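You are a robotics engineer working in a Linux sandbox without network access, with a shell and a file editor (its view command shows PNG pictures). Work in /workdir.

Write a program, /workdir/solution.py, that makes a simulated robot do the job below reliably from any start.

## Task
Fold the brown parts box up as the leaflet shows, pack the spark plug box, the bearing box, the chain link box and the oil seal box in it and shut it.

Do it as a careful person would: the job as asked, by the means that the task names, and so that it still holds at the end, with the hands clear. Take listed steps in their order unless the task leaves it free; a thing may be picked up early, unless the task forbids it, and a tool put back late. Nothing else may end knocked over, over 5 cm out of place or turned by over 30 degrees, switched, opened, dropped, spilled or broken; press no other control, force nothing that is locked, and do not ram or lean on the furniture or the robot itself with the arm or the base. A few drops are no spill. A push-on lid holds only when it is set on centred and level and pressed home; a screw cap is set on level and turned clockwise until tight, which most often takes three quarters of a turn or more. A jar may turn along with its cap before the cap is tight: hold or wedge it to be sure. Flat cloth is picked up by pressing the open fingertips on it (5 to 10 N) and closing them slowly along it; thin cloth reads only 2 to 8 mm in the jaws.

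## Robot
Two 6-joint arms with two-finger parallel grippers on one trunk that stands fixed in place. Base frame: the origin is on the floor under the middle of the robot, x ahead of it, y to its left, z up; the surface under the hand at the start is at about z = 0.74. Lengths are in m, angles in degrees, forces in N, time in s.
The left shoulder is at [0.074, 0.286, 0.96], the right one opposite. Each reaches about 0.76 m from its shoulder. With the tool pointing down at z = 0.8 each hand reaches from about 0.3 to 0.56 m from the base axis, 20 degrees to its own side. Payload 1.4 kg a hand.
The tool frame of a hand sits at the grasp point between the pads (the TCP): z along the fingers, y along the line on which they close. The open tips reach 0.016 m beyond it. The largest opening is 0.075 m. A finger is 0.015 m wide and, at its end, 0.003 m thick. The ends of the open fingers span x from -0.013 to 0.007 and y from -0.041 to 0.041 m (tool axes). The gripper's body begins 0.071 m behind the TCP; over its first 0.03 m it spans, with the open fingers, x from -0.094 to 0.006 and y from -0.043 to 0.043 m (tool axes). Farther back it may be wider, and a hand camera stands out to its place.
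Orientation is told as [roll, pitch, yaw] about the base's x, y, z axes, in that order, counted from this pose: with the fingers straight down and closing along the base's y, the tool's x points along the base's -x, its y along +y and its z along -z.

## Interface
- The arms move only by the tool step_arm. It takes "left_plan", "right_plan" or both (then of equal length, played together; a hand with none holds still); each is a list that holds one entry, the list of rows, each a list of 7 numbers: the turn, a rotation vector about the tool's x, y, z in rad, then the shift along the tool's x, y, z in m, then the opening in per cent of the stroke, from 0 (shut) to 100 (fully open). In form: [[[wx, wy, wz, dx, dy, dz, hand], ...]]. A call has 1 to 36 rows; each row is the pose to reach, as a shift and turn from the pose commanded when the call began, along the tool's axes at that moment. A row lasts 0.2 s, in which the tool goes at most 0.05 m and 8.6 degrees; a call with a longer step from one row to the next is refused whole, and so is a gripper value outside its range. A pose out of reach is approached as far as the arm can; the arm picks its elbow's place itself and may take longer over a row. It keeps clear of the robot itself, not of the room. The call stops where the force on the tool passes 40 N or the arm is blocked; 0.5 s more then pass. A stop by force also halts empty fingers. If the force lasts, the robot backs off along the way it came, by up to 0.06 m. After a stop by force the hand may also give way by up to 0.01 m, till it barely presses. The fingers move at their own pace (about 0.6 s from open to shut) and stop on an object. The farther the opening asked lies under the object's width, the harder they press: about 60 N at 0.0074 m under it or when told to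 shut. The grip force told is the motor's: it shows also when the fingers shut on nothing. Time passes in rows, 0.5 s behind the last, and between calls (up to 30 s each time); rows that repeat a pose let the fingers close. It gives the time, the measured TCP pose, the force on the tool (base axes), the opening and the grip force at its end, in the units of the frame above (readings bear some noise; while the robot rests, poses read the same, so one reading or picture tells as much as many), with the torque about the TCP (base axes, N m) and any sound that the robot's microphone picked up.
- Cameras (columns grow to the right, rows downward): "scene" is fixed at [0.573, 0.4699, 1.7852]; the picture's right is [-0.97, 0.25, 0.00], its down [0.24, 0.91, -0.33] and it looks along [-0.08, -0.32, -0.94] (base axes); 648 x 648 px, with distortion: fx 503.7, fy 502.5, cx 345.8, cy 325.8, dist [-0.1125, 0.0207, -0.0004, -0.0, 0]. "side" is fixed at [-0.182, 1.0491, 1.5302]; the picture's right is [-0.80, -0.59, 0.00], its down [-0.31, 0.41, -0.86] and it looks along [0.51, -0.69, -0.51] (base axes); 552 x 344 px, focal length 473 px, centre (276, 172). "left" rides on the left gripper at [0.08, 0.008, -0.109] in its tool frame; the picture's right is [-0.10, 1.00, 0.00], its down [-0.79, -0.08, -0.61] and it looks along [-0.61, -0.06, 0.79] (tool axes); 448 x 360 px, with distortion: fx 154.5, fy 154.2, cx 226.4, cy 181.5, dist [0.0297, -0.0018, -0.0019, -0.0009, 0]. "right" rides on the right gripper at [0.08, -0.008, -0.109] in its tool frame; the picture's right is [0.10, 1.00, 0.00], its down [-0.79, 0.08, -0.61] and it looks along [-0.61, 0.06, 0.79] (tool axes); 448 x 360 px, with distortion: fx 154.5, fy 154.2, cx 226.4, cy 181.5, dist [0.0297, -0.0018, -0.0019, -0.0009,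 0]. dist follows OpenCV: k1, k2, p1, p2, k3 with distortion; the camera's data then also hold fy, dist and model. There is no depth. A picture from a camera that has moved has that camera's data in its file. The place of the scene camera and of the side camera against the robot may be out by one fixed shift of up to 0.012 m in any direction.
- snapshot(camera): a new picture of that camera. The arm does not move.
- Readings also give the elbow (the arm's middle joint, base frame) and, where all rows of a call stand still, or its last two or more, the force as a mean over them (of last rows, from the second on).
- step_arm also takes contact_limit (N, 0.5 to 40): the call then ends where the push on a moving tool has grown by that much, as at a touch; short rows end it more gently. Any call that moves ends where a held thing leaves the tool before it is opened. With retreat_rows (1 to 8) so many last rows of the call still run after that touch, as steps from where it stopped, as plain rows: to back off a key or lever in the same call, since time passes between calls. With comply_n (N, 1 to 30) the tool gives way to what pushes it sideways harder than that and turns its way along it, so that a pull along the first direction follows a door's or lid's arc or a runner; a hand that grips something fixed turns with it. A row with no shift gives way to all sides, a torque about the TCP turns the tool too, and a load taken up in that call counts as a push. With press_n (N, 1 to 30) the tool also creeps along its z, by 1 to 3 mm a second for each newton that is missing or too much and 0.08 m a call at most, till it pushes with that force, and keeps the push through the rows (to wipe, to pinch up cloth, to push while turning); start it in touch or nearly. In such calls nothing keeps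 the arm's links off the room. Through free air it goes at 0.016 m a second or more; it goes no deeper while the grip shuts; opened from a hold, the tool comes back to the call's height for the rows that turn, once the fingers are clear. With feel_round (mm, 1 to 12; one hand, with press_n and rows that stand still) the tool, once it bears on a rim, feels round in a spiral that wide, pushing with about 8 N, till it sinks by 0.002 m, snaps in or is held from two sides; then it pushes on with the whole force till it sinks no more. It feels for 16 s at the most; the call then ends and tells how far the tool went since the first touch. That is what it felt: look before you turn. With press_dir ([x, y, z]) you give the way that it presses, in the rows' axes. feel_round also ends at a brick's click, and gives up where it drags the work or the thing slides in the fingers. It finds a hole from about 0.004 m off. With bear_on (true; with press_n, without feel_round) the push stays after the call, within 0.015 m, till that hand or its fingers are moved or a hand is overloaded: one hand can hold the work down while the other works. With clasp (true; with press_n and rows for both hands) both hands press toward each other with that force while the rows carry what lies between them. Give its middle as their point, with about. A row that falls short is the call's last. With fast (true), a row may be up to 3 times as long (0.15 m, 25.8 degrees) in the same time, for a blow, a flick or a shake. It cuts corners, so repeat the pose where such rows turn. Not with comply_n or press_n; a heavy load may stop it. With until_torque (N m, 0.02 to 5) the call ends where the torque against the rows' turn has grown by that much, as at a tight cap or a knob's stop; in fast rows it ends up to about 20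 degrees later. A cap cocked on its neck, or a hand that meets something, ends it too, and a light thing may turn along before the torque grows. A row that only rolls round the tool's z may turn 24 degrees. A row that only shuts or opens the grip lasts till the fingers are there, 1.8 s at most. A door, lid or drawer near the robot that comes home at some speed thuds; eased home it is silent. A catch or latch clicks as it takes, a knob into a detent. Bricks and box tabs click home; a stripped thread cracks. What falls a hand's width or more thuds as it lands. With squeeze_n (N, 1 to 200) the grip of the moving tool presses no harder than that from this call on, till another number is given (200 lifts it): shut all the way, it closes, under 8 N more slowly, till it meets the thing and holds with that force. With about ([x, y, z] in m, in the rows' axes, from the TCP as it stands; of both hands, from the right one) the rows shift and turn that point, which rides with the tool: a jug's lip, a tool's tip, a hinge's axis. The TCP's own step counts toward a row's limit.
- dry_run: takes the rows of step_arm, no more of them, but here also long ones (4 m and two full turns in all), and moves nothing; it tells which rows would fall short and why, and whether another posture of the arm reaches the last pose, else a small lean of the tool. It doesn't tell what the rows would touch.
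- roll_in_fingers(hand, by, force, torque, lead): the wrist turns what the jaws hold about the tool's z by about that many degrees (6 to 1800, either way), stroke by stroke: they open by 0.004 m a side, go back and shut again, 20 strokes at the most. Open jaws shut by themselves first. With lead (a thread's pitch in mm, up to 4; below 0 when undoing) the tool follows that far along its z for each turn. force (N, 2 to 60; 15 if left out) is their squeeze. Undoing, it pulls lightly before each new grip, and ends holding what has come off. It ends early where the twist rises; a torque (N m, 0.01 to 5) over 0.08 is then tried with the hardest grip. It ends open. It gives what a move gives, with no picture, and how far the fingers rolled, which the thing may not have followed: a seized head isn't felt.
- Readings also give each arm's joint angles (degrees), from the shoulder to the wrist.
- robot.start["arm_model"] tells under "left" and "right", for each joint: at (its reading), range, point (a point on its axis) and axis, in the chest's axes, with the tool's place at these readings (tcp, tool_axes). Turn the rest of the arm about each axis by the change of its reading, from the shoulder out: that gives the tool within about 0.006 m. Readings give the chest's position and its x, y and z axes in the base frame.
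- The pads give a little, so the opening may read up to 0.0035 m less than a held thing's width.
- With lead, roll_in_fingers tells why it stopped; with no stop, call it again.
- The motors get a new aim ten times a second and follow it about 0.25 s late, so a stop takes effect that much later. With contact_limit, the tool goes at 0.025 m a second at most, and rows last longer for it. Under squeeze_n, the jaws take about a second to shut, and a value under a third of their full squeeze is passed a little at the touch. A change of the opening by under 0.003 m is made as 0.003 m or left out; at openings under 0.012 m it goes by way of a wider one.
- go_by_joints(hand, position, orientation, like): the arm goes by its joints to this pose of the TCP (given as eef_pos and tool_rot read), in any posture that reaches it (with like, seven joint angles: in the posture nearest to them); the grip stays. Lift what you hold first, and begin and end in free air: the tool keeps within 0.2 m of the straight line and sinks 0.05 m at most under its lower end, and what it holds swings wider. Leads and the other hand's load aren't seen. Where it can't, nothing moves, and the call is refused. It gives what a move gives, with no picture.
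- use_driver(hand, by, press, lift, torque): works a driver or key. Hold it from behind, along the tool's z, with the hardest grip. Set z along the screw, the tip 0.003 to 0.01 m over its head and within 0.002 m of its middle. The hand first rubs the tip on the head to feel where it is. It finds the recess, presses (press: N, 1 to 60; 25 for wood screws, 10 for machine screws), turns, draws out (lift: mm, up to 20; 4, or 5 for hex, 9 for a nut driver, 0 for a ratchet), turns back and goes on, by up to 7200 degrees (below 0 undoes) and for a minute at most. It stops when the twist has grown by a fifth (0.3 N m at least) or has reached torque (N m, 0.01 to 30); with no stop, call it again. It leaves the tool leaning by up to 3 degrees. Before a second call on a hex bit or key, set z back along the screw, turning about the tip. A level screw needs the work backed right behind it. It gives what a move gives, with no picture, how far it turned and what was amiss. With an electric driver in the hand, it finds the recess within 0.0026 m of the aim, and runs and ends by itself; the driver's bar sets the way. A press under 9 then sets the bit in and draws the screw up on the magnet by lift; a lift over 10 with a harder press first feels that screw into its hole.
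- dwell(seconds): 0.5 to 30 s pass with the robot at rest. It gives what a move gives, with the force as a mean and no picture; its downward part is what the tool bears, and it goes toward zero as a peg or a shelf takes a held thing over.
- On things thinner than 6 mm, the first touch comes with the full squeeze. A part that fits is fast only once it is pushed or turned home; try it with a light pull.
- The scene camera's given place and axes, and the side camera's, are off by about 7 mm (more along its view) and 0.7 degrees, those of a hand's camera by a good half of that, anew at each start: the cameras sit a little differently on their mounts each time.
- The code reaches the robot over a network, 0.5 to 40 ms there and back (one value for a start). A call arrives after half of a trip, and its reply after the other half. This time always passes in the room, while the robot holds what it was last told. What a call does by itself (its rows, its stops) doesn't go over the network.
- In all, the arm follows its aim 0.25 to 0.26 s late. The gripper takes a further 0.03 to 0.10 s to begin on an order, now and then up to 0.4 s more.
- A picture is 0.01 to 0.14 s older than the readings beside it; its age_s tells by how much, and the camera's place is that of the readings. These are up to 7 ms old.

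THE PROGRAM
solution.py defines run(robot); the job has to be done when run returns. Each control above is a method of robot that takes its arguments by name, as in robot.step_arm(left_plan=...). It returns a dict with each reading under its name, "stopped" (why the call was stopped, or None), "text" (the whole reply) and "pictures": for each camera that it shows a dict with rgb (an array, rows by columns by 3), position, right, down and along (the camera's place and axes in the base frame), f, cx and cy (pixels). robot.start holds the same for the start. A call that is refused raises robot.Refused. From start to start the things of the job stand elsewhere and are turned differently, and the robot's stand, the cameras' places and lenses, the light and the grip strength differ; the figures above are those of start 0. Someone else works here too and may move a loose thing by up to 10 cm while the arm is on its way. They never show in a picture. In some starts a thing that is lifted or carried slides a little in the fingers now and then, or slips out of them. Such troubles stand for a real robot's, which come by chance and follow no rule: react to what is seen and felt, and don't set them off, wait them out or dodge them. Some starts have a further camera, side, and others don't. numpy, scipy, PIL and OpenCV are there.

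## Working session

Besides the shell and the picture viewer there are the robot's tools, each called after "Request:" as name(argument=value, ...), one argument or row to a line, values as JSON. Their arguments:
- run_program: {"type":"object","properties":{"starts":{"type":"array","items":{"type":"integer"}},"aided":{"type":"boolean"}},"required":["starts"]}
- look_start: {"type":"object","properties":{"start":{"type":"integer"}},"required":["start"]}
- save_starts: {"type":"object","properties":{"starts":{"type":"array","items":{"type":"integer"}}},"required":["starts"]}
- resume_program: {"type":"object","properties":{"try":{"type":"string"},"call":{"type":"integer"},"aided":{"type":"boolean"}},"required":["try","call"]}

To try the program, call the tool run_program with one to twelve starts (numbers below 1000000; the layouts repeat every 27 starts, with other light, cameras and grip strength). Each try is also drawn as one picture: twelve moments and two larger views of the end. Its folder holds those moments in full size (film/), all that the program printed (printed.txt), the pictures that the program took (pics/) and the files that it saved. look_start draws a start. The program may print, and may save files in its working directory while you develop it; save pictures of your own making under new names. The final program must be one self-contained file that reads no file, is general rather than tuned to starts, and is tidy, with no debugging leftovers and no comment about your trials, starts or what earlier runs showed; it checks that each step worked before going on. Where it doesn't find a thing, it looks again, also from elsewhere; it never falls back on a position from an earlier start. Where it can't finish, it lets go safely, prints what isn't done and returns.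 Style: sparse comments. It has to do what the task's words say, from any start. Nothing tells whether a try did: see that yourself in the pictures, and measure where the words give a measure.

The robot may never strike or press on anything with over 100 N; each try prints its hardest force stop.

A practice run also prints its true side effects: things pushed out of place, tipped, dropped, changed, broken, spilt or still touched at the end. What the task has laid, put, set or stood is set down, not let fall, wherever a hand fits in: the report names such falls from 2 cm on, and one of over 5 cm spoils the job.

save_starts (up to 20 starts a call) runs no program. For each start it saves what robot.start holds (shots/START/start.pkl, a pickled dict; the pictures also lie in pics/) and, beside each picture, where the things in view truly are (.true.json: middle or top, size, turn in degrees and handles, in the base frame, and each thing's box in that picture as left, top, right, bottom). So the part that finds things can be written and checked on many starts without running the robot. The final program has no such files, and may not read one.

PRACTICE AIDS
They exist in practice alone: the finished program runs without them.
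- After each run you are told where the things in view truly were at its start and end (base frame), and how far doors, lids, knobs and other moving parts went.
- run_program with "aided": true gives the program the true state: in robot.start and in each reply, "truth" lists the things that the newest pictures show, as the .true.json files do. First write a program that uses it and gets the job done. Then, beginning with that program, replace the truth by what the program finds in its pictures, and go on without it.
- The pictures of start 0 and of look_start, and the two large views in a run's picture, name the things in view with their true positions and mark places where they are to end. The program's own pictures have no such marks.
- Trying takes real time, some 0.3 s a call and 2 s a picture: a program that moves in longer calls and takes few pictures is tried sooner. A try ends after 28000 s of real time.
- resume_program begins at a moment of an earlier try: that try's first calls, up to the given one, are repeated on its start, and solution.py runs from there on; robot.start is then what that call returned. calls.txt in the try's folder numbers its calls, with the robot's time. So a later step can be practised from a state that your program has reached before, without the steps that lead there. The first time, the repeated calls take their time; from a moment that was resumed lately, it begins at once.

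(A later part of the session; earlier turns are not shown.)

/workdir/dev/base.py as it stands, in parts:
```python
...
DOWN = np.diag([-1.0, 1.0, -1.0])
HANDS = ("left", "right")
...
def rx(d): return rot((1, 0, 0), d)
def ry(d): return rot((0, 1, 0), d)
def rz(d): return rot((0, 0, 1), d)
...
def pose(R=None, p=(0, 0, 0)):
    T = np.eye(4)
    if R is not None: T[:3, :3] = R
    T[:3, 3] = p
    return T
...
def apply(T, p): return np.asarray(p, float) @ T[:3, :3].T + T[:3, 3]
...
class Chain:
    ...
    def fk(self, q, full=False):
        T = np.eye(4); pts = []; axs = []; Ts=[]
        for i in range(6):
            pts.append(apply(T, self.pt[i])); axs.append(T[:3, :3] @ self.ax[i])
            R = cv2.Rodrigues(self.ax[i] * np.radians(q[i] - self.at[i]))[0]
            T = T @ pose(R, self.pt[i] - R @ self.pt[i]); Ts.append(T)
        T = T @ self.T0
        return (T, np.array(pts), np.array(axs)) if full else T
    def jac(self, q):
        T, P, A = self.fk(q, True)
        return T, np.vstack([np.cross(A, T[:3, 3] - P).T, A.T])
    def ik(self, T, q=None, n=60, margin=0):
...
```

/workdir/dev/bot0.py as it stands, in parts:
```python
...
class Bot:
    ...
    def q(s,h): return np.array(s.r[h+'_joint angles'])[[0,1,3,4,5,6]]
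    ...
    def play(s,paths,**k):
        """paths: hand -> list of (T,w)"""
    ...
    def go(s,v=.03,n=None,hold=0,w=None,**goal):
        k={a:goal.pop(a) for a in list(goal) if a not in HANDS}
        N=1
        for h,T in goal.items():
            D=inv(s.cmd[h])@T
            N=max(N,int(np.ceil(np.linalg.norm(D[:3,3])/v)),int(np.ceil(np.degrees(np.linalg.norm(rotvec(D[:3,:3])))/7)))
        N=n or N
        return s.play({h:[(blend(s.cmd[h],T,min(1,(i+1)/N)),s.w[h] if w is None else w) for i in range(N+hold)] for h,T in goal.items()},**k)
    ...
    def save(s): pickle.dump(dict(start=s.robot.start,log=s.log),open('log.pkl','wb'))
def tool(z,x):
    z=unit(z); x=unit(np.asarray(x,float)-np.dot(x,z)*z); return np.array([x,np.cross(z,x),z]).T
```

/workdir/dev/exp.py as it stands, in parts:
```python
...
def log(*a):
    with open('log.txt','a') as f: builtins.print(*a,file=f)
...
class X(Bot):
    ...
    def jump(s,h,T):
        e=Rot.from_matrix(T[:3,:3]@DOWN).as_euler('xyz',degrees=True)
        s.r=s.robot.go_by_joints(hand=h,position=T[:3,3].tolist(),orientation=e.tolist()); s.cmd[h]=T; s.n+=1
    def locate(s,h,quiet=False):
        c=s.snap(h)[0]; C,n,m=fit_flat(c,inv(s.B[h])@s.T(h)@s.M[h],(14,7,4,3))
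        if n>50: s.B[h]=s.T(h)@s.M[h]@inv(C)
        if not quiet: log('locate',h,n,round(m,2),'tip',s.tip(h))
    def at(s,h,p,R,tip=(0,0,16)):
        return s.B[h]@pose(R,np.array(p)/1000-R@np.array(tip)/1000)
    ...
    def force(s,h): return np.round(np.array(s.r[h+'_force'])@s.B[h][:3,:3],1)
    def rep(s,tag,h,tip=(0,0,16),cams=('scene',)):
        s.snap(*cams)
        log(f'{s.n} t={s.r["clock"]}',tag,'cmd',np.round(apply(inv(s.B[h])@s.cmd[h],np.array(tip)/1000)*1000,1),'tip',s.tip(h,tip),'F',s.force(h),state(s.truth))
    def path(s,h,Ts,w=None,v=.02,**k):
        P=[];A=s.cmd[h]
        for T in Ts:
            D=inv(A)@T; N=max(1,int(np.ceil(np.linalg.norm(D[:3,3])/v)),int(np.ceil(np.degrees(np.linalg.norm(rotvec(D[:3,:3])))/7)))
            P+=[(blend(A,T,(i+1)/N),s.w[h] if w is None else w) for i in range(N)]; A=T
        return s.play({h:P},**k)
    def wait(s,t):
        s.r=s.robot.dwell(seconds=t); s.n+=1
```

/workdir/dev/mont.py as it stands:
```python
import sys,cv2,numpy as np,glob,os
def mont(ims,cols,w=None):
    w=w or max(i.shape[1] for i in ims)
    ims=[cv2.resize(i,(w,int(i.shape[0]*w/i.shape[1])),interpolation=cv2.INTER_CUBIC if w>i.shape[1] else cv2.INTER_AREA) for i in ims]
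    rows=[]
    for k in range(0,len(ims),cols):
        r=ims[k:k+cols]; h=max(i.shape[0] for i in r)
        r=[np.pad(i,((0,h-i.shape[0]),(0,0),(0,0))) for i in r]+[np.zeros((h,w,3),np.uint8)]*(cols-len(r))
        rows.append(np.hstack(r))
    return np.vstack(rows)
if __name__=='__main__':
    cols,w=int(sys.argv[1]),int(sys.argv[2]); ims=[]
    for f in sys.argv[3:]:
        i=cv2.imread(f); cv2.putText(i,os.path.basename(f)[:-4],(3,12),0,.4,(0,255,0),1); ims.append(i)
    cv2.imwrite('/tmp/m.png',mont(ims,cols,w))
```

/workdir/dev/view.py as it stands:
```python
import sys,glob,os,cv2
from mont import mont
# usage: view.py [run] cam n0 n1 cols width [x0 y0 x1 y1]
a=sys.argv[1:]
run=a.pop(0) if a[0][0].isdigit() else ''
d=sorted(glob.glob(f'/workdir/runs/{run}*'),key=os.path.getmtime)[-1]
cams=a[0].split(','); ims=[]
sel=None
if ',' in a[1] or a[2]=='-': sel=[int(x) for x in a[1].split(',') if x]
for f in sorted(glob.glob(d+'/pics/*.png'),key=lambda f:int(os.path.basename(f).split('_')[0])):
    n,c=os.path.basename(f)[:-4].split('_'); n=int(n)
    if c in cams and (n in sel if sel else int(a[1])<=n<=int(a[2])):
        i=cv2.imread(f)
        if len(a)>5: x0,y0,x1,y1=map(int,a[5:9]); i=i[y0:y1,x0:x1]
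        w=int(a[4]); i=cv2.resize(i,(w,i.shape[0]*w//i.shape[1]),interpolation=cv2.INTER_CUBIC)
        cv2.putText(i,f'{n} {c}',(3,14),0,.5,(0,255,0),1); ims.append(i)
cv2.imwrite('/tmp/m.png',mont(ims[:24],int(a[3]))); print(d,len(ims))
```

View /tmp/m.png

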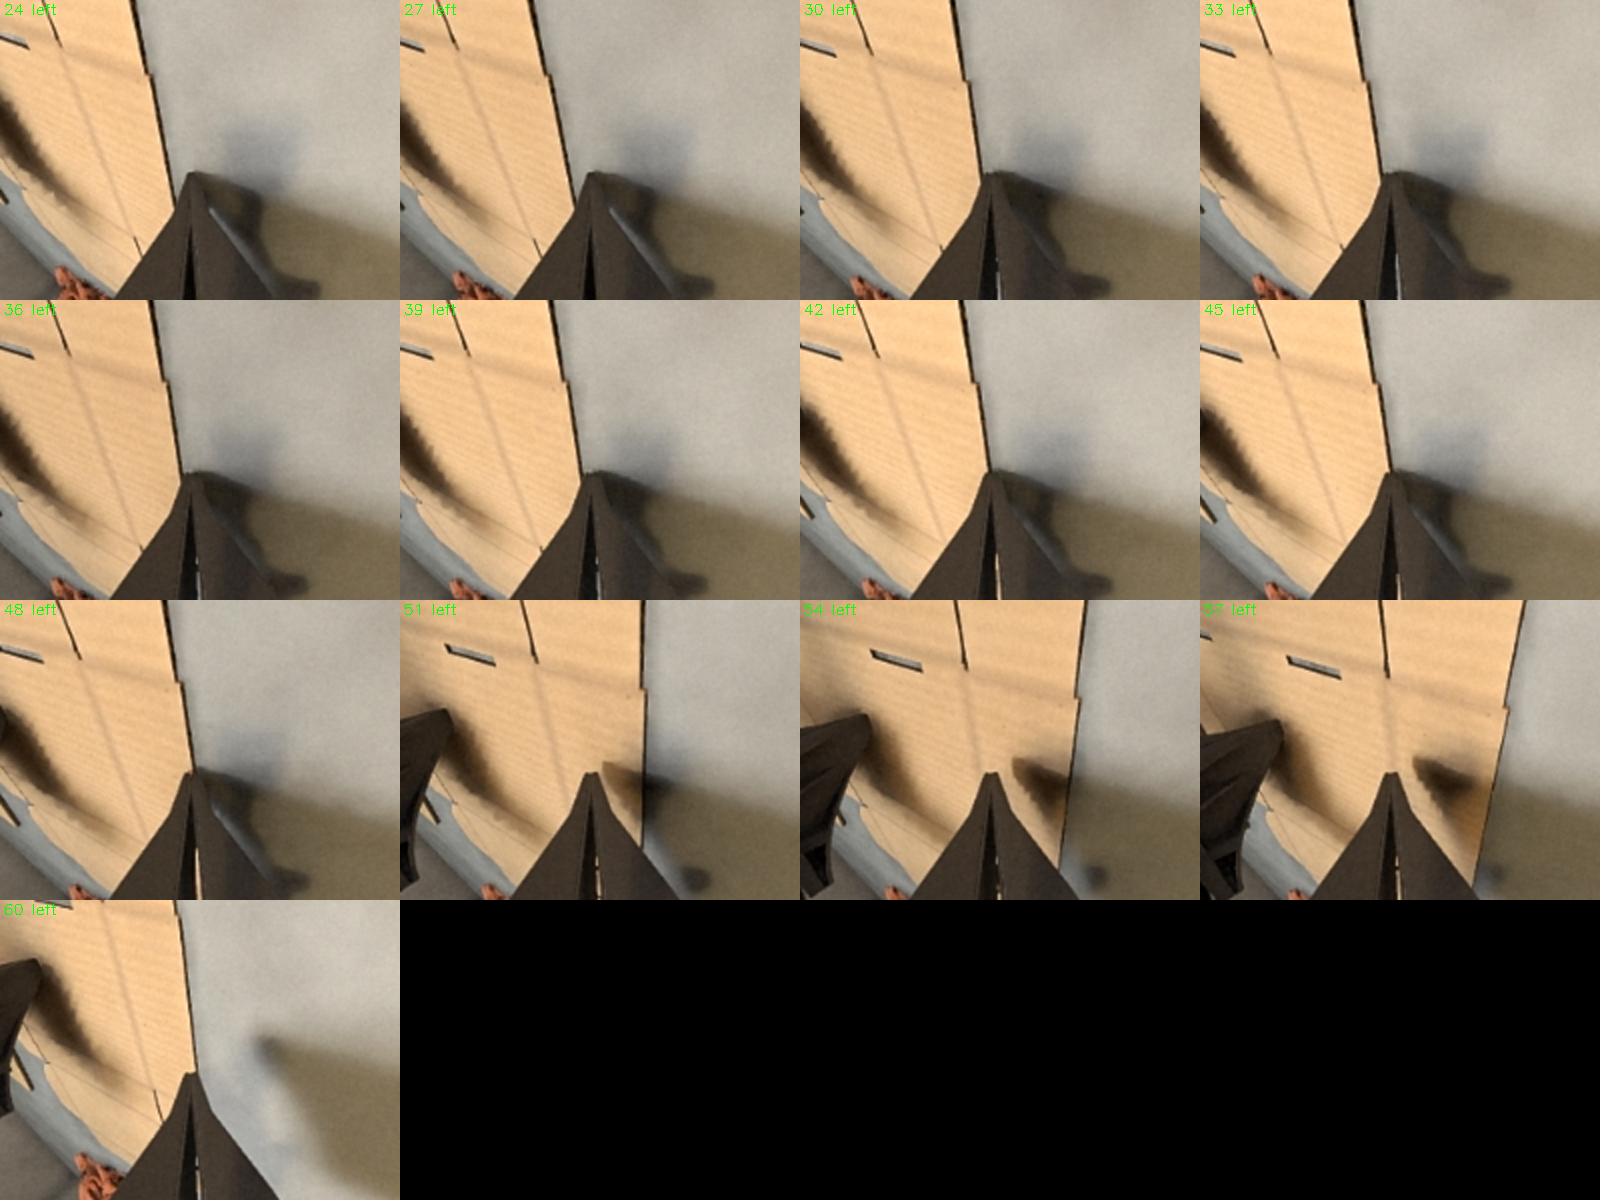

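```bash
cd /workdir/dev; cat > /workdir/solution.py <<'E'
import sys
sys.path.insert(0,'/workdir/dev')
from exp import *
def run(robot):
    b=X(robot); rng=np.random.default_rng(1); out=[]
    for h,p in (('left',(.40,.15,.88)),('right',(.38,-.2,.9))):
        ch=b.chain[h]
        for k in range(3):
            T=pose(rz(rng.uniform(-30,30))@ry(rng.uniform(-20,0))@rx(rng.uniform(-20,20))@DOWN,np.array(p)+rng.uniform(-.04,.04,3)*[1,1,0])
            b.jump(h,T); qc,_=ch.ik(T,b.q(h)); q0=qc.copy()
            for i in range(14):
                qc=q0+rng.uniform(-1,1,6)*np.array([1,1.5,1.5,3,3,3])*(2 if i<7 else .6)
                qb=ch.ik(b.T(h),b.q(h))[0]
                b.play({h:[(ch.fk(qc),100)]*(1+i%2)})
                out.append((h,k,qc,qb,ch.ik(b.T(h),b.q(h))[0],b.q(h),b.r[h+'_force'],b.r[h+'_wrist_torque']))
        b.jump(h,pose(DOWN,(.3,.3 if h=='left' else -.3,.95)))
    pickle.dump(out,open('id.pkl','wb'))
    b.save()
E
cat > /tmp/t.py <<'E'
import sys,pickle,glob; sys.path.insert(0,'/workdir/dev')
from base import *
for d in sorted(glob.glob('/workdir/runs/00[7-9]*')):
  O=pickle.load(open(d+'/id.pkl','rb')); L=pickle.load(open(d+'/log.pkl','rb'))
  for h in HANDS:
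    ch=Chain(L['start'],h); o=[x for x in O if x[0]==h]
    qc,qb,qa,qj=[np.array([x[i] for x in o]) for i in (2,3,4,5)]
    tau=np.array([ch.jac(x[5])[1].T@np.r_[x[6],x[7]] for x in o])
    print(d[-10:],h,'ik-q',(qa-qj).mean(0).round(2),(qa-qj).std(0).round(2))
    for j in range(6):
        e=qj[:,j]-qc[:,j]; mv=qa[:,j]-qb[:,j]; up=mv>.25; dn=mv<-.25
        k=np.polyfit(np.radians(e),tau[:,j],1)
        print(' ',j,'up %.2f±%.2f dn %.2f±%.2f'%(e[up].mean(),e[up].std(),e[dn].mean(),e[dn].std()),'stuck',(~up&~dn).sum(),'max %.2f'%np.abs(e[~up&~dn]).max(initial=0),'kp %.0f off %.2f res %.2f'%(k[0],k[1],np.std(tau[:,j]-np.polyval(k,np.radians(e)))))
E
```

```text
(no output)
```

Request:
run_program(
  starts=[0,11],
  aided=true,
)

```text
start 0: the program crashed; ended at 2 s after 3 calls; force stops 0; side effects: none; picture: runs/007_start0/film.png
truly, at the start (base frame, m): brown parts box middle [0.434, 0.036, 0.741], turned -108.0 degrees; spark plug box middle [0.468, -0.346, 0.76], turned 53.0 degrees; brown parts box inside top [0.436, 0.035, 0.743], turned -108.0 degrees; bearing box middle [0.519, -0.279, 0.758], turned 53.0 degrees; chain link box middle [0.375, -0.276, 0.758], turned 53.0 degrees; oil seal box middle [0.427, -0.209, 0.757], turned 53.0 degrees; brown parts box inner wall middle [0.287, 0.083, 0.741], turned to -0.0 degrees (shut 90.0, open 0.0); brown parts box wall top middle [0.314, 0.074, 0.741], turned to -0.0 degrees (shut 90.0, open 0.0); brown parts box front wall middle [0.341, 0.066, 0.741], turned to -0.0 degrees (shut 90.0, open 0.0); brown parts box right front ear middle [0.304, -0.051, 0.741], turned to -0.0 degrees (shut 90.0, open 0.0); brown parts box right side middle [0.397, -0.08, 0.741], turned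 to 0.0 degrees (shut 90.0, open 0.0); brown parts box left front ear middle [0.378, 0.182, 0.741], turned to -0.0 degrees (shut 90.0, open 0.0); order board middle [0.449, -0.276, 0.744], turned 53.0 degrees; brown parts box left side middle [0.471, 0.152, 0.741], turned to 0.0 degrees (shut 90.0, open 0.0); brown parts box back wall middle [0.527, 0.006, 0.741], turned to -0.0 degrees (shut 90.0, open 0.0); brown parts box right back ear middle [0.489, -0.11, 0.741], turned to 0.0 degrees (shut 90.0, open 0.0)
truly, at the end (base frame, m): brown parts box middle [0.434, 0.036, 0.741], turned -108.0 degrees; spark plug box middle [0.468, -0.346, 0.76], turned 53.0 degrees; brown parts box inside top [0.436, 0.035, 0.743], turned -108.0 degrees; bearing box middle [0.519, -0.279, 0.758], turned 53.0 degrees; chain link box middle [0.375, -0.276, 0.758], turned 53.0 degrees; oil seal box middle [0.427, -0.209, 0.757], turned 53.0 degrees; brown parts box left side middle [0.471, 0.152, 0.741], turned to 0.0 degrees (shut 90.0, open 0.0); brown parts box left front ear middle [0.378, 0.182, 0.741], turned to -0.0 degrees (shut 90.0, open 0.0); brown parts box left back ear middle [0.563, 0.123, 0.741], turned to 0.0 degrees (shut 90.0, open 0.0); brown parts box front wall middle [0.341, 0.066, 0.741], turned to -0.0 degrees (shut 90.0, open 0.0); brown parts box back wall middle [0.527, 0.006, 0.741], turned to -0.0 degrees (shut 90.0, open 0.0); brown parts box wall top middle [0.314, 0.074, 0.741], turned to -0.0 degrees (shut 90.0, open 0.0); brown parts box inner wall middle [0.287, 0.083, 0.741], turned to -0.0 degrees (shut 90.0, open 0.0); brown parts box left lid wing middle [0.651, 0.083, 0.741], turned to 0.0 degrees (shut 90.0, open 0.0); brown parts box right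 side middle [0.397, -0.08, 0.741], turned to 0.0 degrees (shut 90.0, open 0.0); brown parts box lid middle [0.614, -0.022, 0.741], turned to -0.0 degrees (shut 90.0, open 0.0)
truly, parts that move: brown parts box inner wall turns from 90 (shut) to 0 (open) degrees: -0 at the start, -0 to -0 on the way, -0 at the end; brown parts box wall top turns from 90 (shut) to 0 (open) degrees: -0 at the start, -0 to -0 on the way, -0 at the end; brown parts box front wall turns from 90 (shut) to 0 (open) degrees: -0 at the start, -0 to -0 on the way, -0 at the end; brown parts box right front ear turns from 90 (shut) to 0 (open) degrees: -0 at the start, -0 to -0 on the way, -0 at the end; brown parts box right side turns from 90 (shut) to 0 (open) degrees: 0 at the start, 0 to 0 on the way, 0 at the end; brown parts box left front ear turns from 90 (shut) to 0 (open) degrees: -0 at the start, -0 to -0 on the way, -0 at the end; brown parts box left side turns from 90 (shut) to 0 (open) degrees: 0 at the start, 0 to 0 on the way, 0 at the end; brown parts box back wall turns from 90 (shut) to 0 (open) degrees: -0 at the start, -0 to -0 on the way, -0 at the end
Traceback (most recent call last):
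  File "solution.py", line 14, in run
    b.play({h:[(ch.fk(qc),100)]*(1+i%2)})
    ~~~~~~^^^^^^^^^^^^^^^^^^^^^^^^^^^^^^^
  File "/workdir/dev/bot0.py", line 23, in play
    s.r=s.robot.step_arm(**a,**k); s.n+=1
        ~~~~~~~~~~~~~~~~^^^^^^^^^
Refused: row 1 steps farther than a row can; nothing moved

start 11: the program crashed; ended at 2 s after 3 calls; force stops 0; side effects: none; picture: runs/007_start11/film.png
truly, at the start (base frame, m): brown parts box middle [0.404, 0.118, 0.741], turned -10.0 degrees; spark plug box middle [0.36, -0.341, 0.76], turned -11.0 degrees; brown parts box inside top [0.404, 0.12, 0.743], turned -10.0 degrees; bearing box middle [0.444, -0.357, 0.758], turned -11.0 degrees; chain link box middle [0.381, -0.227, 0.758], turned -11.0 degrees; oil seal box middle [0.465, -0.243, 0.757], turned -11.0 degrees; brown parts box left front ear middle [0.266, 0.043, 0.741], turned to -0.0 degrees (shut 90.0, open 0.0); brown parts box left side middle [0.283, 0.139, 0.741], turned to 0.0 degrees (shut 90.0, open 0.0); brown parts box front wall middle [0.387, 0.022, 0.741], turned to -0.0 degrees (shut 90.0, open 0.0); brown parts box wall top middle [0.381, -0.006, 0.741], turned to -0.0 degrees (shut 90.0, open 0.0); brown parts box inner wall middle [0.377, -0.034, 0.741], turned to -0.0 degrees (shut 90.0, open 0.0); order board middle [0.415, -0.292, 0.744], turned -11.0 degrees; brown parts box left back ear middle [0.301, 0.235, 0.741], turned to 0.0 degrees (shut 90.0, open 0.0); brown parts box back wall middle [0.421, 0.214, 0.741], turned to -0.0 degrees (shut 90.0, open 0.0); brown parts box right front ear middle [0.507, 0.001, 0.741], turned to -0.0 degrees (shut 90.0, open 0.0); brown parts box right side middle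 [0.524, 0.096, 0.741], turned to 0.0 degrees (shut 90.0, open 0.0)
truly, at the end (base frame, m): brown parts box middle [0.404, 0.118, 0.741], turned -10.0 degrees; spark plug box middle [0.36, -0.341, 0.76], turned -11.0 degrees; brown parts box inside top [0.404, 0.12, 0.743], turned -10.0 degrees; bearing box middle [0.444, -0.357, 0.758], turned -11.0 degrees; chain link box middle [0.381, -0.227, 0.758], turned -11.0 degrees; oil seal box middle [0.465, -0.243, 0.757], turned -11.0 degrees; brown parts box right side middle [0.524, 0.096, 0.741], turned to 0.0 degrees (shut 90.0, open 0.0); brown parts box back wall middle [0.421, 0.214, 0.741], turned to -0.0 degrees (shut 90.0, open 0.0); brown parts box right back ear middle [0.541, 0.192, 0.741], turned to 0.0 degrees (shut 90.0, open 0.0); brown parts box front wall middle [0.387, 0.022, 0.741], turned to -0.0 degrees (shut 90.0, open 0.0); brown parts box right front ear middle [0.507, 0.001, 0.741], turned to -0.0 degrees (shut 90.0, open 0.0); brown parts box wall top middle [0.381, -0.006, 0.741], turned to -0.0 degrees (shut 90.0, open 0.0); brown parts box left side middle [0.283, 0.139, 0.741], turned to 0.0 degrees (shut 90.0, open 0.0); brown parts box lid middle [0.437, 0.304, 0.741], turned to 0.0 degrees (shut 90.0, open 0.0); brown parts box inner wall middle [0.377, -0.034, 0.741], turned to -0.0 degrees (shut 90.0, open 0.0); brown parts box left back ear middle [0.301, 0.235, 0.741], turned to 0.0 degrees (shut 90.0, open 0.0)
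truly, parts that move: brown parts box left front ear turns from 90 (shut) to 0 (open) degrees: -0 at the start, -0 to -0 on the way, -0 at the end; brown parts box left side turns from 90 (shut) to 0 (open) degrees: 0 at the start, 0 to 0 on the way, 0 at the end; brown parts box front wall turns from 90 (shut) to 0 (open) degrees: -0 at the start, -0 to -0 on the way, -0 at the end; brown parts box wall top turns from 90 (shut) to 0 (open) degrees: -0 at the start, -0 to -0 on the way, -0 at the end; brown parts box inner wall turns from 90 (shut) to 0 (open) degrees: -0 at the start, -0 to -0 on the way, -0 at the end; brown parts box left back ear turns from 90 (shut) to 0 (open) degrees: 0 at the start, 0 to 0 on the way, 0 at the end; brown parts box back wall turns from 90 (shut) to 0 (open) degrees: -0 at the start, -0 to -0 on the way, -0 at the end; brown parts box right front ear turns from 90 (shut) to 0 (open) degrees: -0 at the start, -0 to -0 on the way, -0 at the end
Traceback (most recent call last):
  File "solution.py", line 14, in run
    b.play({h:[(ch.fk(qc),100)]*(1+i%2)})
    ~~~~~~^^^^^^^^^^^^^^^^^^^^^^^^^^^^^^^
  File "/workdir/dev/bot0.py", line 23, in play
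    s.r=s.robot.step_arm(**a,**k); s.n+=1
        ~~~~~~~~~~~~~~~~^^^^^^^^^
Refused: row 1 steps farther than a row can; nothing moved
```

```bash
python3 /tmp/t.py
```

```text
Traceback (most recent call last):
  File "/tmp/t.py", line 4, in <module>
    O=pickle.load(open(d+'/id.pkl','rb')); L=pickle.load(open(d+'/log.pkl','rb'))
                  ~~~~^^^^^^^^^^^^^^^^^^
FileNotFoundError: [Errno 2] No such file or directory: '/workdir/runs/007_start0/id.pkl'
```

```bash
cd /workdir; sed -i 's/b.play({h:\[(ch.fk(qc),100)\]\*(1+i%2)})/b.go(**{h:ch.fk(qc)},hold=i%2)/' solution.py; sed -i 's/00\[7-9\]/008/' /tmp/t.py
```

```text
(no output)
```

Request:
run_program(
  starts=[0,11],
  aided=true,
)

```text
start 0: the program ran to its end; ended at 87 s after 92 calls; force stops 0; side effects: none; picture: runs/008_start0/film.png
truly, at the start (base frame, m): brown parts box middle [0.434, 0.036, 0.741], turned -108.0 degrees; spark plug box middle [0.468, -0.346, 0.76], turned 53.0 degrees; brown parts box inside top [0.436, 0.035, 0.743], turned -108.0 degrees; bearing box middle [0.519, -0.279, 0.758], turned 53.0 degrees; chain link box middle [0.375, -0.276, 0.758], turned 53.0 degrees; oil seal box middle [0.427, -0.209, 0.757], turned 53.0 degrees; brown parts box inner wall middle [0.287, 0.083, 0.741], turned to -0.0 degrees (shut 90.0, open 0.0); brown parts box wall top middle [0.314, 0.074, 0.741], turned to -0.0 degrees (shut 90.0, open 0.0); brown parts box front wall middle [0.341, 0.066, 0.741], turned to -0.0 degrees (shut 90.0, open 0.0); brown parts box right front ear middle [0.304, -0.051, 0.741], turned to -0.0 degrees (shut 90.0, open 0.0); brown parts box right side middle [0.397, -0.08, 0.741], turned to 0.0 degrees (shut 90.0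, open 0.0); brown parts box left front ear middle [0.378, 0.182, 0.741], turned to -0.0 degrees (shut 90.0, open 0.0); order board middle [0.449, -0.276, 0.744], turned 53.0 degrees; brown parts box left side middle [0.471, 0.152, 0.741], turned to 0.0 degrees (shut 90.0, open 0.0); brown parts box back wall middle [0.527, 0.006, 0.741], turned to -0.0 degrees (shut 90.0, open 0.0); brown parts box right back ear middle [0.489, -0.11, 0.741], turned to 0.0 degrees (shut 90.0, open 0.0)
truly, at the end (base frame, m): brown parts box middle [0.434, 0.036, 0.741], turned -108.0 degrees; spark plug box middle [0.468, -0.346, 0.76], turned 53.0 degrees; brown parts box inside top [0.436, 0.035, 0.743], turned -108.0 degrees; bearing box middle [0.519, -0.279, 0.758], turned 53.0 degrees; chain link box middle [0.375, -0.276, 0.758], turned 53.0 degrees; oil seal box middle [0.427, -0.209, 0.757], turned 53.0 degrees; brown parts box left front ear middle [0.378, 0.182, 0.741], turned to -0.0 degrees (shut 90.0, open 0.0); order board middle [0.449, -0.276, 0.744], turned 53.0 degrees; brown parts box inner wall middle [0.287, 0.083, 0.741], turned to -0.0 degrees (shut 90.0, open 0.0); brown parts box left side middle [0.471, 0.152, 0.741], turned to 0.0 degrees (shut 90.0, open 0.0); brown parts box wall top middle [0.314, 0.074, 0.741], turned to -0.0 degrees (shut 90.0, open 0.0); brown parts box front wall middle [0.341, 0.066, 0.741], turned to -0.0 degrees (shut 90.0, open 0.0); brown parts box right side middle [0.397, -0.08, 0.741], turned to 0.0 degrees (shut 90.0, open 0.0); brown parts box right front ear middle [0.304, -0.051, 0.741], turned to -0.0 degrees (shut 90.0, open 0.0); brown parts box right back ear middle [0.489, -0.11, 0.741], turned to 0.0 degrees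 (shut 90.0, open 0.0); brown parts box left back ear middle [0.563, 0.123, 0.741], turned to 0.0 degrees (shut 90.0, open 0.0)
truly, parts that move: brown parts box inner wall turns from 90 (shut) to 0 (open) degrees: -0 at the start, -0 to -0 on the way, -0 at the end; brown parts box wall top turns from 90 (shut) to 0 (open) degrees: -0 at the start, -0 to -0 on the way, -0 at the end; brown parts box front wall turns from 90 (shut) to 0 (open) degrees: -0 at the start, -0 to -0 on the way, -0 at the end; brown parts box right front ear turns from 90 (shut) to 0 (open) degrees: -0 at the start, -0 to -0 on the way, -0 at the end; brown parts box right side turns from 90 (shut) to 0 (open) degrees: 0 at the start, 0 to 0 on the way, 0 at the end; brown parts box left front ear turns from 90 (shut) to 0 (open) degrees: -0 at the start, -0 to -0 on the way, -0 at the end; brown parts box left side turns from 90 (shut) to 0 (open) degrees: 0 at the start, 0 to 0 on the way, 0 at the end; brown parts box back wall turns from 90 (shut) to 0 (open) degrees: -0 at the start, -0 to -0 on the way, -0 at the end

start 11: the program ran to its end; ended at 86 s after 92 calls; force stops 0; side effects: none; picture: runs/008_start11/film.png
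truly, at the start (base frame, m): brown parts box middle [0.404, 0.118, 0.741], turned -10.0 degrees; spark plug box middle [0.36, -0.341, 0.76], turned -11.0 degrees; brown parts box inside top [0.404, 0.12, 0.743], turned -10.0 degrees; bearing box middle [0.444, -0.357, 0.758], turned -11.0 degrees; chain link box middle [0.381, -0.227, 0.758], turned -11.0 degrees; oil seal box middle [0.465, -0.243, 0.757], turned -11.0 degrees; brown parts box left front ear middle [0.266, 0.043, 0.741], turned to -0.0 degrees (shut 90.0, open 0.0); brown parts box left side middle [0.283, 0.139, 0.741], turned to 0.0 degrees (shut 90.0, open 0.0); brown parts box front wall middle [0.387, 0.022, 0.741], turned to -0.0 degrees (shut 90.0, open 0.0); brown parts box wall top middle [0.381, -0.006, 0.741], turned to -0.0 degrees (shut 90.0, open 0.0); brown parts box inner wall middle [0.377, -0.034, 0.741], turned to -0.0 degrees (shut 90.0, open 0.0); order board middle [0.415, -0.292, 0.744], turned -11.0 degrees; brown parts box left back ear middle [0.301, 0.235, 0.741], turned to 0.0 degrees (shut 90.0, open 0.0); brown parts box back wall middle [0.421, 0.214, 0.741], turned to -0.0 degrees (shut 90.0, open 0.0); brown parts box right front ear middle [0.507, 0.001, 0.741], turned to -0.0 degrees (shut 90.0, open 0.0); brown parts box right side middle [0.524, 0.096, 0.741], turned to 0.0 degrees (shut 90.0, open 0.0)
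truly, at the end (base frame, m): brown parts box middle [0.404, 0.118, 0.741], turned -10.0 degrees; spark plug box middle [0.36, -0.341, 0.76], turned -11.0 degrees; brown parts box inside top [0.404, 0.12, 0.743], turned -10.0 degrees; bearing box middle [0.444, -0.357, 0.758], turned -11.0 degrees; chain link box middle [0.381, -0.227, 0.758], turned -11.0 degrees; oil seal box middle [0.465, -0.243, 0.757], turned -11.0 degrees; brown parts box left lid wing middle [0.328, 0.327, 0.741], turned to 0.0 degrees (shut 90.0, open 0.0); brown parts box left back ear middle [0.301, 0.235, 0.741], turned to 0.0 degrees (shut 90.0, open 0.0); order board middle [0.415, -0.292, 0.744], turned -11.0 degrees; brown parts box lid middle [0.437, 0.304, 0.741], turned to 0.0 degrees (shut 90.0, open 0.0); brown parts box back wall middle [0.421, 0.214, 0.741], turned to -0.0 degrees (shut 90.0, open 0.0); brown parts box left side middle [0.283, 0.139, 0.741], turned to 0.0 degrees (shut 90.0, open 0.0); brown parts box lid flap middle [0.452, 0.39, 0.741], turned to 0.0 degrees (shut 90.0, open 0.0); brown parts box right lid wing middle [0.547, 0.288, 0.741], turned to 0.0 degrees (shut 90.0, open 0.0); brown parts box left front ear middle [0.266, 0.043, 0.741], turned to -0.0 degrees (shut 90.0, open 0.0); brown parts box right back ear middle [0.541, 0.192, 0.741], turned to 0.0 degrees (shut 90.0, open 0.0)
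truly, parts that move: brown parts box left front ear turns from 90 (shut) to 0 (open) degrees: -0 at the start, -0 to -0 on the way, -0 at the end; brown parts box left side turns from 90 (shut) to 0 (open) degrees: 0 at the start, 0 to 0 on the way, 0 at the end; brown parts box front wall turns from 90 (shut) to 0 (open) degrees: -0 at the start, -0 to -0 on the way, -0 at the end; brown parts box wall top turns from 90 (shut) to 0 (open) degrees: -0 at the start, -0 to -0 on the way, -0 at the end; brown parts box inner wall turns from 90 (shut) to 0 (open) degrees: -0 at the start, -0 to -0 on the way, -0 at the end; brown parts box left back ear turns from 90 (shut) to 0 (open) degrees: 0 at the start, 0 to 0 on the way, 0 at the end; brown parts box back wall turns from 90 (shut) to 0 (open) degrees: -0 at the start, -0 to -0 on the way, -0 at the end; brown parts box right front ear turns from 90 (shut) to 0 (open) degrees: -0 at the start, -0 to -0 on the way, -0 at the end
```

```bash
python3 /tmp/t.py
```

```text
008_start0 left ik-q [ 0.   -0.01 -0.05  0.05  0.    0.02] [0.03 0.05 0.07 0.06 0.04 0.05]
  0 up -0.11±0.12 dn 0.05±0.08 stuck 12 max 0.28 kp 81 off 0.08 res 0.33
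  1 up -0.28±0.17 dn 0.28±0.19 stuck 11 max 0.68 kp 21 off 0.17 res 0.71
  2 up 0.16±0.26 dn 0.24±0.34 stuck 12 max 0.51 kp 117 off -0.22 res 1.41
  3 up -0.74±0.37 dn 0.45±0.37 stuck 13 max 0.98 kp -16 off -0.02 res 1.14
  4 up -0.63±0.24 dn 0.54±0.18 stuck 7 max 0.74 kp 1 off -0.00 res 0.14
  5 up -0.64±0.31 dn 0.41±0.29 stuck 6 max 0.43 kp 1 off 0.01 res 0.10
008_start0 right ik-q [-0.03 -0.02 -0.01  0.03 -0.01 -0.01] [0.04 0.05 0.05 0.05 0.04 0.05]
  0 up 0.01±0.15 dn 0.15±0.11 stuck 12 max 0.21 kp 11 off 0.05 res 0.28
  1 up -0.24±0.19 dn 0.26±0.22 stuck 14 max 0.48 kp 9 off 0.04 res 0.56
  2 up -0.06±0.30 dn 0.28±0.22 stuck 15 max 0.71 kp 78 off -0.24 res 1.34
  3 up -0.64±0.38 dn 0.47±0.40 stuck 8 max 0.82 kp -16 off -0.09 res 1.07
  4 up -0.45±0.28 dn 0.61±0.29 stuck 9 max 0.55 kp 7 off -0.03 res 0.11
  5 up -0.57±0.28 dn 0.66±0.39 stuck 9 max 0.61 kp 1 off 0.01 res 0.11
08_start11 left ik-q [ 0.01  0.01 -0.04  0.03  0.01  0.02] [0.04 0.05 0.06 0.06 0.05 0.04]
  0 up -0.10±0.13 dn 0.02±0.09 stuck 9 max 0.36 kp 66 off 0.08 res 0.37
  1 up -0.39±0.21 dn 0.25±0.21 stuck 13 max 0.62 kp 16 off 0.19 res 0.69
  2 up 0.09±0.28 dn 0.27±0.24 stuck 9 max 0.44 kp 149 off -0.21 res 1.38
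  3 up -0.63±0.32 dn 0.57±0.32 stuck 17 max 1.00 kp -12 off 0.05 res 1.16
  4 up -0.72±0.20 dn 0.65±0.16 stuck 7 max 0.94 kp 5 off 0.00 res 0.14
  5 up -0.65±0.35 dn 0.52±0.33 stuck 8 max 0.58 kp 1 off 0.00 res 0.11
08_start11 right ik-q [-0.02 -0.01 -0.    0.01  0.   -0.03] [0.03 0.05 0.06 0.07 0.05 0.05]
  0 up -0.04±0.10 dn 0.09±0.07 stuck 10 max 0.18 kp 41 off 0.00 res 0.29
  1 up -0.19±0.16 dn 0.22±0.11 stuck 13 max 0.49 kp 4 off 0.14 res 0.68
  2 up 0.00±0.24 dn 0.15±0.22 stuck 12 max 0.70 kp 118 off 0.07 res 1.47
  3 up -0.63±0.27 dn 0.57±0.40 stuck 8 max 0.57 kp -23 off 0.07 res 1.15
  4 up -0.64±0.23 dn 0.70±0.26 stuck 13 max 0.54 kp 6 off -0.01 res 0.14
  5 up -0.49±0.30 dn 0.53±0.43 stuck 8 max 0.55 kp 2 off -0.01 res 0.12
```

```bash
cd /workdir/dev; cat >> exp.py <<'E'
    FR=np.array([.08,.27,.12,.6,.62,.6])
    def settle(s,h,T,n=3,tol=.001):
        ch=s.chain[h]; qt,e=ch.ik(T,s.q(h))
        for i in range(n):
            M=s.T(h)
            if np.linalg.norm(apply(M,(0,0,.016))-apply(T,(0,0,.016)))<tol: break
            q=ch.ik(M,s.q(h))[0]; qc=ch.ik(s.cmd[h],q)[0]; e=qt-q
            slack=qc-q
            push=np.sign(e)*np.maximum(s.FR,slack*np.sign(e))
            qn=np.where(np.abs(e)>.12,qt+push,qc)
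            s.go(**{h:ch.fk(qn)})
    def reach(s,h,p,R,tip=(0,0,16),see=True,n=2):
        s.path(h,[s.at(h,p,R,tip)])
        if see: s.locate(h,1)
        s.settle(h,s.at(h,p,R,tip),n)
    def shift(s,h,d,v=.02,**k):
        T=s.cmd[h].copy(); T[:3,3]+=s.B[h][:3,:3]@np.array(d)/1000
        return s.path(h,[T],v=v,**k)
    def grip(s,h,w,**k): s.play({h:[(s.cmd[h],w)]},**k)
E
cat > /workdir/solution.py <<'E'
import sys
sys.path.insert(0,'/workdir/dev')
from exp import *
def run(robot):
    b=X(robot)
    Rr=tool((-.2,.1,-.97),(0,-1,0)); Rl=tool((.42,0.0,-.9),(0,-1,0))
    tl=(0,-15*np.sign(Rl[0,1]),16)
    b.jump('left',b.at('left',(-165,-35,70),Rl,tl)); b.jump('right',b.at('right',(20,-20,70),Rr))
    b.grip('left',40); b.grip('right',0)
    b.locate('left'); b.locate('right')
    b.reach('right',(10,-20,10),Rr)
    b.shift('right',(0,0,-16)); b.rep('r','right')
    b.reach('left',(-158,-35,12),Rl,tl); b.locate('left',1); b.rep('l','left',tl)
    for z in (3,3,2,2,2):
        b.shift('left',(0,0,-z)); b.locate('left',1); b.rep('down','left',tl)
        if b.force('left')[2]>8: break
    for x in (4,4,4,4,4):
        b.shift('left',(x,0,0)); b.locate('left',1); b.rep('in','left',tl)
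    c=apply(inv(b.B['left'])@b.cmd['left'],np.array(tl)/1000)*1000; r0=-96.5-c[0]; C0=b.cmd['left'].copy(); p0=vec(-r0,0,0)
    for a in (5,10,15,20,30,45,60,75,90):
        r=r0-min(a,30)/10; p=vec(-r*np.cos(np.radians(a)),0,r*np.sin(np.radians(a)))
        b.shift('left',p-p0); p0=p; b.rep(f'a{a}','left',tl,cams=('left','scene'))
    b.shift('left',(-10,0,30)); b.rep('off','left',tl,cams=('left','scene'))
    for i in range(3):
        b.wait(5); b.rep('wait','left')
    b.save()
E
```

```text
(no output)
```

Request:
run_program(
  starts=[0],
  aided=true,
)

```text
start 0: the program ran to its end; ended at 45 s after 84 calls; force stops 0; side effects: pk box is still touched; picture: runs/009_start0/film.png
truly, at the start (base frame, m): brown parts box middle [0.434, 0.036, 0.741], turned -108.0 degrees; spark plug box middle [0.468, -0.346, 0.76], turned 53.0 degrees; brown parts box inside top [0.436, 0.035, 0.743], turned -108.0 degrees; bearing box middle [0.519, -0.279, 0.758], turned 53.0 degrees; chain link box middle [0.375, -0.276, 0.758], turned 53.0 degrees; oil seal box middle [0.427, -0.209, 0.757], turned 53.0 degrees; brown parts box inner wall middle [0.287, 0.083, 0.741], turned to -0.0 degrees (shut 90.0, open 0.0); brown parts box wall top middle [0.314, 0.074, 0.741], turned to -0.0 degrees (shut 90.0, open 0.0); brown parts box front wall middle [0.341, 0.066, 0.741], turned to -0.0 degrees (shut 90.0, open 0.0); brown parts box right front ear middle [0.304, -0.051, 0.741], turned to -0.0 degrees (shut 90.0, open 0.0); brown parts box right side middle [0.397, -0.08, 0.741], turned to 0.0 degrees (shut 90.0, open 0.0); brown parts box left front ear middle [0.378, 0.182, 0.741], turned to -0.0 degrees (shut 90.0, open 0.0);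 order board middle [0.449, -0.276, 0.744], turned 53.0 degrees; brown parts box left side middle [0.471, 0.152, 0.741], turned to 0.0 degrees (shut 90.0, open 0.0); brown parts box back wall middle [0.527, 0.006, 0.741], turned to -0.0 degrees (shut 90.0, open 0.0); brown parts box right back ear middle [0.489, -0.11, 0.741], turned to 0.0 degrees (shut 90.0, open 0.0)
truly, at the end (base frame, m): brown parts box middle [0.434, 0.036, 0.741], turned -108.0 degrees; spark plug box middle [0.468, -0.346, 0.76], turned 53.0 degrees; brown parts box inside top [0.436, 0.036, 0.743], turned -108.0 degrees; bearing box middle [0.519, -0.279, 0.758], turned 53.0 degrees; chain link box middle [0.375, -0.276, 0.758], turned 53.0 degrees; oil seal box middle [0.427, -0.209, 0.757], turned 53.0 degrees; brown parts box front wall middle [0.341, 0.066, 0.742], turned to 0.0 degrees (shut 90.0, open 0.0); brown parts box left side middle [0.471, 0.152, 0.741], turned to -0.0 degrees (shut 90.0, open 0.0); brown parts box left front ear middle [0.378, 0.182, 0.742], turned to 0.0 degrees (shut 90.0, open 0.0); brown parts box wall top middle [0.314, 0.074, 0.742], turned to -0.0 degrees (shut 90.0, open 0.0); brown parts box right side middle [0.397, -0.08, 0.742], turned to 0.0 degrees (shut 90.0, open 0.0); brown parts box back wall middle [0.527, 0.006, 0.741], turned to 0.0 degrees (shut 90.0, open 0.0); brown parts box inner wall middle [0.287, 0.083, 0.742], turned to -0.0 degrees (shut 90.0, open 0.0); brown parts box right front ear middle [0.304, -0.051, 0.742], turned to 0.0 degrees (shut 90.0, open 0.0); brown parts box left back ear middle [0.563, 0.123, 0.742], turned to 0.0 degrees (shut 90.0, open 0.0); brown parts box right back ear middle [0.489, -0.11, 0.742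], turned to 0.0 degrees (shut 90.0, open 0.0)
truly, parts that move: brown parts box inner wall turns from 90 (shut) to 0 (open) degrees: -0 at the start, -0 to -0 on the way, -0 at the end; brown parts box wall top turns from 90 (shut) to 0 (open) degrees: -0 at the start, -0 to -0 on the way, -0 at the end; brown parts box front wall turns from 90 (shut) to 0 (open) degrees: -0 at the start, -0 to -0 on the way, 0 at the end; brown parts box right front ear turns from 90 (shut) to 0 (open) degrees: -0 at the start, -0 to -0 on the way, 0 at the end; brown parts box right side turns from 90 (shut) to 0 (open) degrees: 0 at the start, 0 to 0 on the way, 0 at the end; brown parts box left front ear turns from 90 (shut) to 0 (open) degrees: -0 at the start, -0 to -0 on the way, 0 at the end; brown parts box left side turns from 90 (shut) to 0 (open) degrees: 0 at the start, 0 to 0 on the way, -0 at the end; brown parts box back wall turns from 90 (shut) to 0 (open) degrees: -0 at the start, -0 to -0 on the way, 0 at the end
```

```bash
cd /workdir/dev; cat $(ls -td ../runs/*|head -1)/log.txt;  python3 view.py left 42 90 4 400 130 80 330 230
```

```text
locate left 215 0.29 tip [-154.3  -35.5   80.6]
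locate right 166 0.25 tip [ 28.8 -15.4  67.6]
12 t=8.7 r cmd [  3.2 -16.5  -0.4] tip [  5.1 -17.9   4. ] F [1.4 0.7 7.2] box [0.434, 0.036, 0.741] -108 t0 
18 t=11.6 l cmd [-154.7  -36.4   13.4] tip [-156.5  -35.5   10.6] F [ 1.  -0.6 -2.9] box [0.434, 0.036, 0.741] -108 t0 
21 t=12.4 down cmd [-154.4  -36.2   11.1] tip [-156.1  -35.7   11.3] F [ 2.1 -6.1  1.1] box [0.434, 0.036, 0.741] -108 t0 
24 t=13.2 down cmd [-154.3  -36.1    8.6] tip [-155.9  -36.4    9.8] F [ 2.2 -5.4  3.4] box [0.434, 0.036, 0.741] -108 t0 
27 t=14.1 down cmd [-154.1  -36.2    6.6] tip [-155.9  -36.6    8.7] F [ 1.1 -1.3  3.2] box [0.434, 0.036, 0.741] -108 t0 
30 t=14.9 down cmd [-154.8  -36.1    4.7] tip [-156.   -36.9    6.6] F [ 0.2 -3.   3.2] box [0.434, 0.036, 0.741] -108 t0 
33 t=15.7 down cmd [-154.4  -36.3    2.8] tip [-155.9  -37.4    5.3] F [ 1.  -3.4  5.1] box [0.434, 0.036, 0.741] -108 t0 
36 t=16.6 in cmd [-152.7  -36.5    3.2] tip [-156.   -37.3    5.5] F [-4.   5.7  7. ] box [0.434, 0.036, 0.741] -108 t0 
39 t=17.4 in cmd [-149.6  -36.6    2.7] tip [-155.8  -37.4    5.2] F [-6.9  5.9  8.4] box [0.434, 0.036, 0.741] -108 t0 
42 t=18.3 in cmd [-146.1  -36.6    3.3] tip [-155.7  -37.4    5.4] F [-9.1  5.4  8.2] box [0.434, 0.036, 0.741] -108 t0 
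45 t=19.1 in cmd [-142.6  -36.9    3.4] tip [-155.6  -37.4    5.5] F [-9.4  5.8  9.9] box [0.434, 0.036, 0.741] -108 t0 
48 t=19.9 in cmd [-139.   -36.7    3.4] tip [-155.5  -37.6    5.3] F [-10.9   4.4   9.8] box [0.434, 0.036, 0.741] -108 t0 
51 t=20.8 a5 cmd [-138.3  -36.7    7.1] tip [-155.4  -37.6    5.9] F [-10.1   5.4   6.9] box [0.434, 0.036, 0.741] -108 t0 
54 t=21.6 a10 cmd [-137.4  -36.7   10.6] tip [-148.5  -37.9    7.1] F [-5.   2.9 -0.5] box [0.434, 0.036, 0.741] -108 t0 
57 t=22.4 a15 cmd [-136.1  -36.7   14. ] tip [-147.7  -37.8    7.9] F [-6.1  6.6 -4.7] box [0.434, 0.036, 0.741] -108 t0 
60 t=23.2 a20 cmd [-134.6  -36.7   17.3] tip [-139.3  -36.7   12.3] F [-1.1  2.1 -3.6] box [0.434, 0.036, 0.741] -108 t0 
63 t=24.0 a30 cmd [-130.7  -36.7   23.2] tip [-133.9  -35.7   19.1] F [-1.9  7.  -3.2] box [0.434, 0.036, 0.741] -108 t0 
66 t=24.8 a45 cmd [-124.4  -36.7   31.4] tip [-127.5  -35.9   27.6] F [-2.4  7.7 -3.3] box [0.434, 0.036, 0.741] -108 t0 
69 t=25.6 a60 cmd [-116.3  -36.7   37.6] tip [-119.3  -36.1   34.3] F [-2.7  8.5 -2.3] box [0.434, 0.036, 0.741] -108 t0 
72 t=26.4 a75 cmd [-106.7  -36.7   41.6] tip [-109.8  -37.2   39.8] F [-2.4  8.3 -2.4] box [0.434, 0.036, 0.741] -108 t0 
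75 t=27.2 a90 cmd [-96.5 -36.7  42.9] tip [-99.2 -39.3  41. ] F [-0.7  7.6 -2. ] box [0.434, 0.036, 0.741] -108 t0 
78 t=28.2 off cmd [-106.5  -36.7   72.9] tip [-107.4  -35.2   69. ] F [ 0.1  0.8 -3.9] box [0.434, 0.036, 0.741] -108 t0 
80 t=33.8 wait cmd [-93.  -36.7  79.4] tip [-94.2 -37.1  76.6] F [-0.8  3.8 -2.3] box [0.434, 0.036, 0.741] -108 t0 
82 t=39.4 wait cmd [-93.  -36.7  79.4] tip [-94.2 -37.1  76.6] F [-0.5  4.3 -3.3] box [0.434, 0.036, 0.741] -108 t0 
84 t=44.9 wait cmd [-93.  -36.7  79.4] tip [-94.2 -37.1  76.6] F [ 0.   6.  -2.8] box [0.434, 0.036, 0.741] -108 t0 
/workdir/runs/009_start0 13
```

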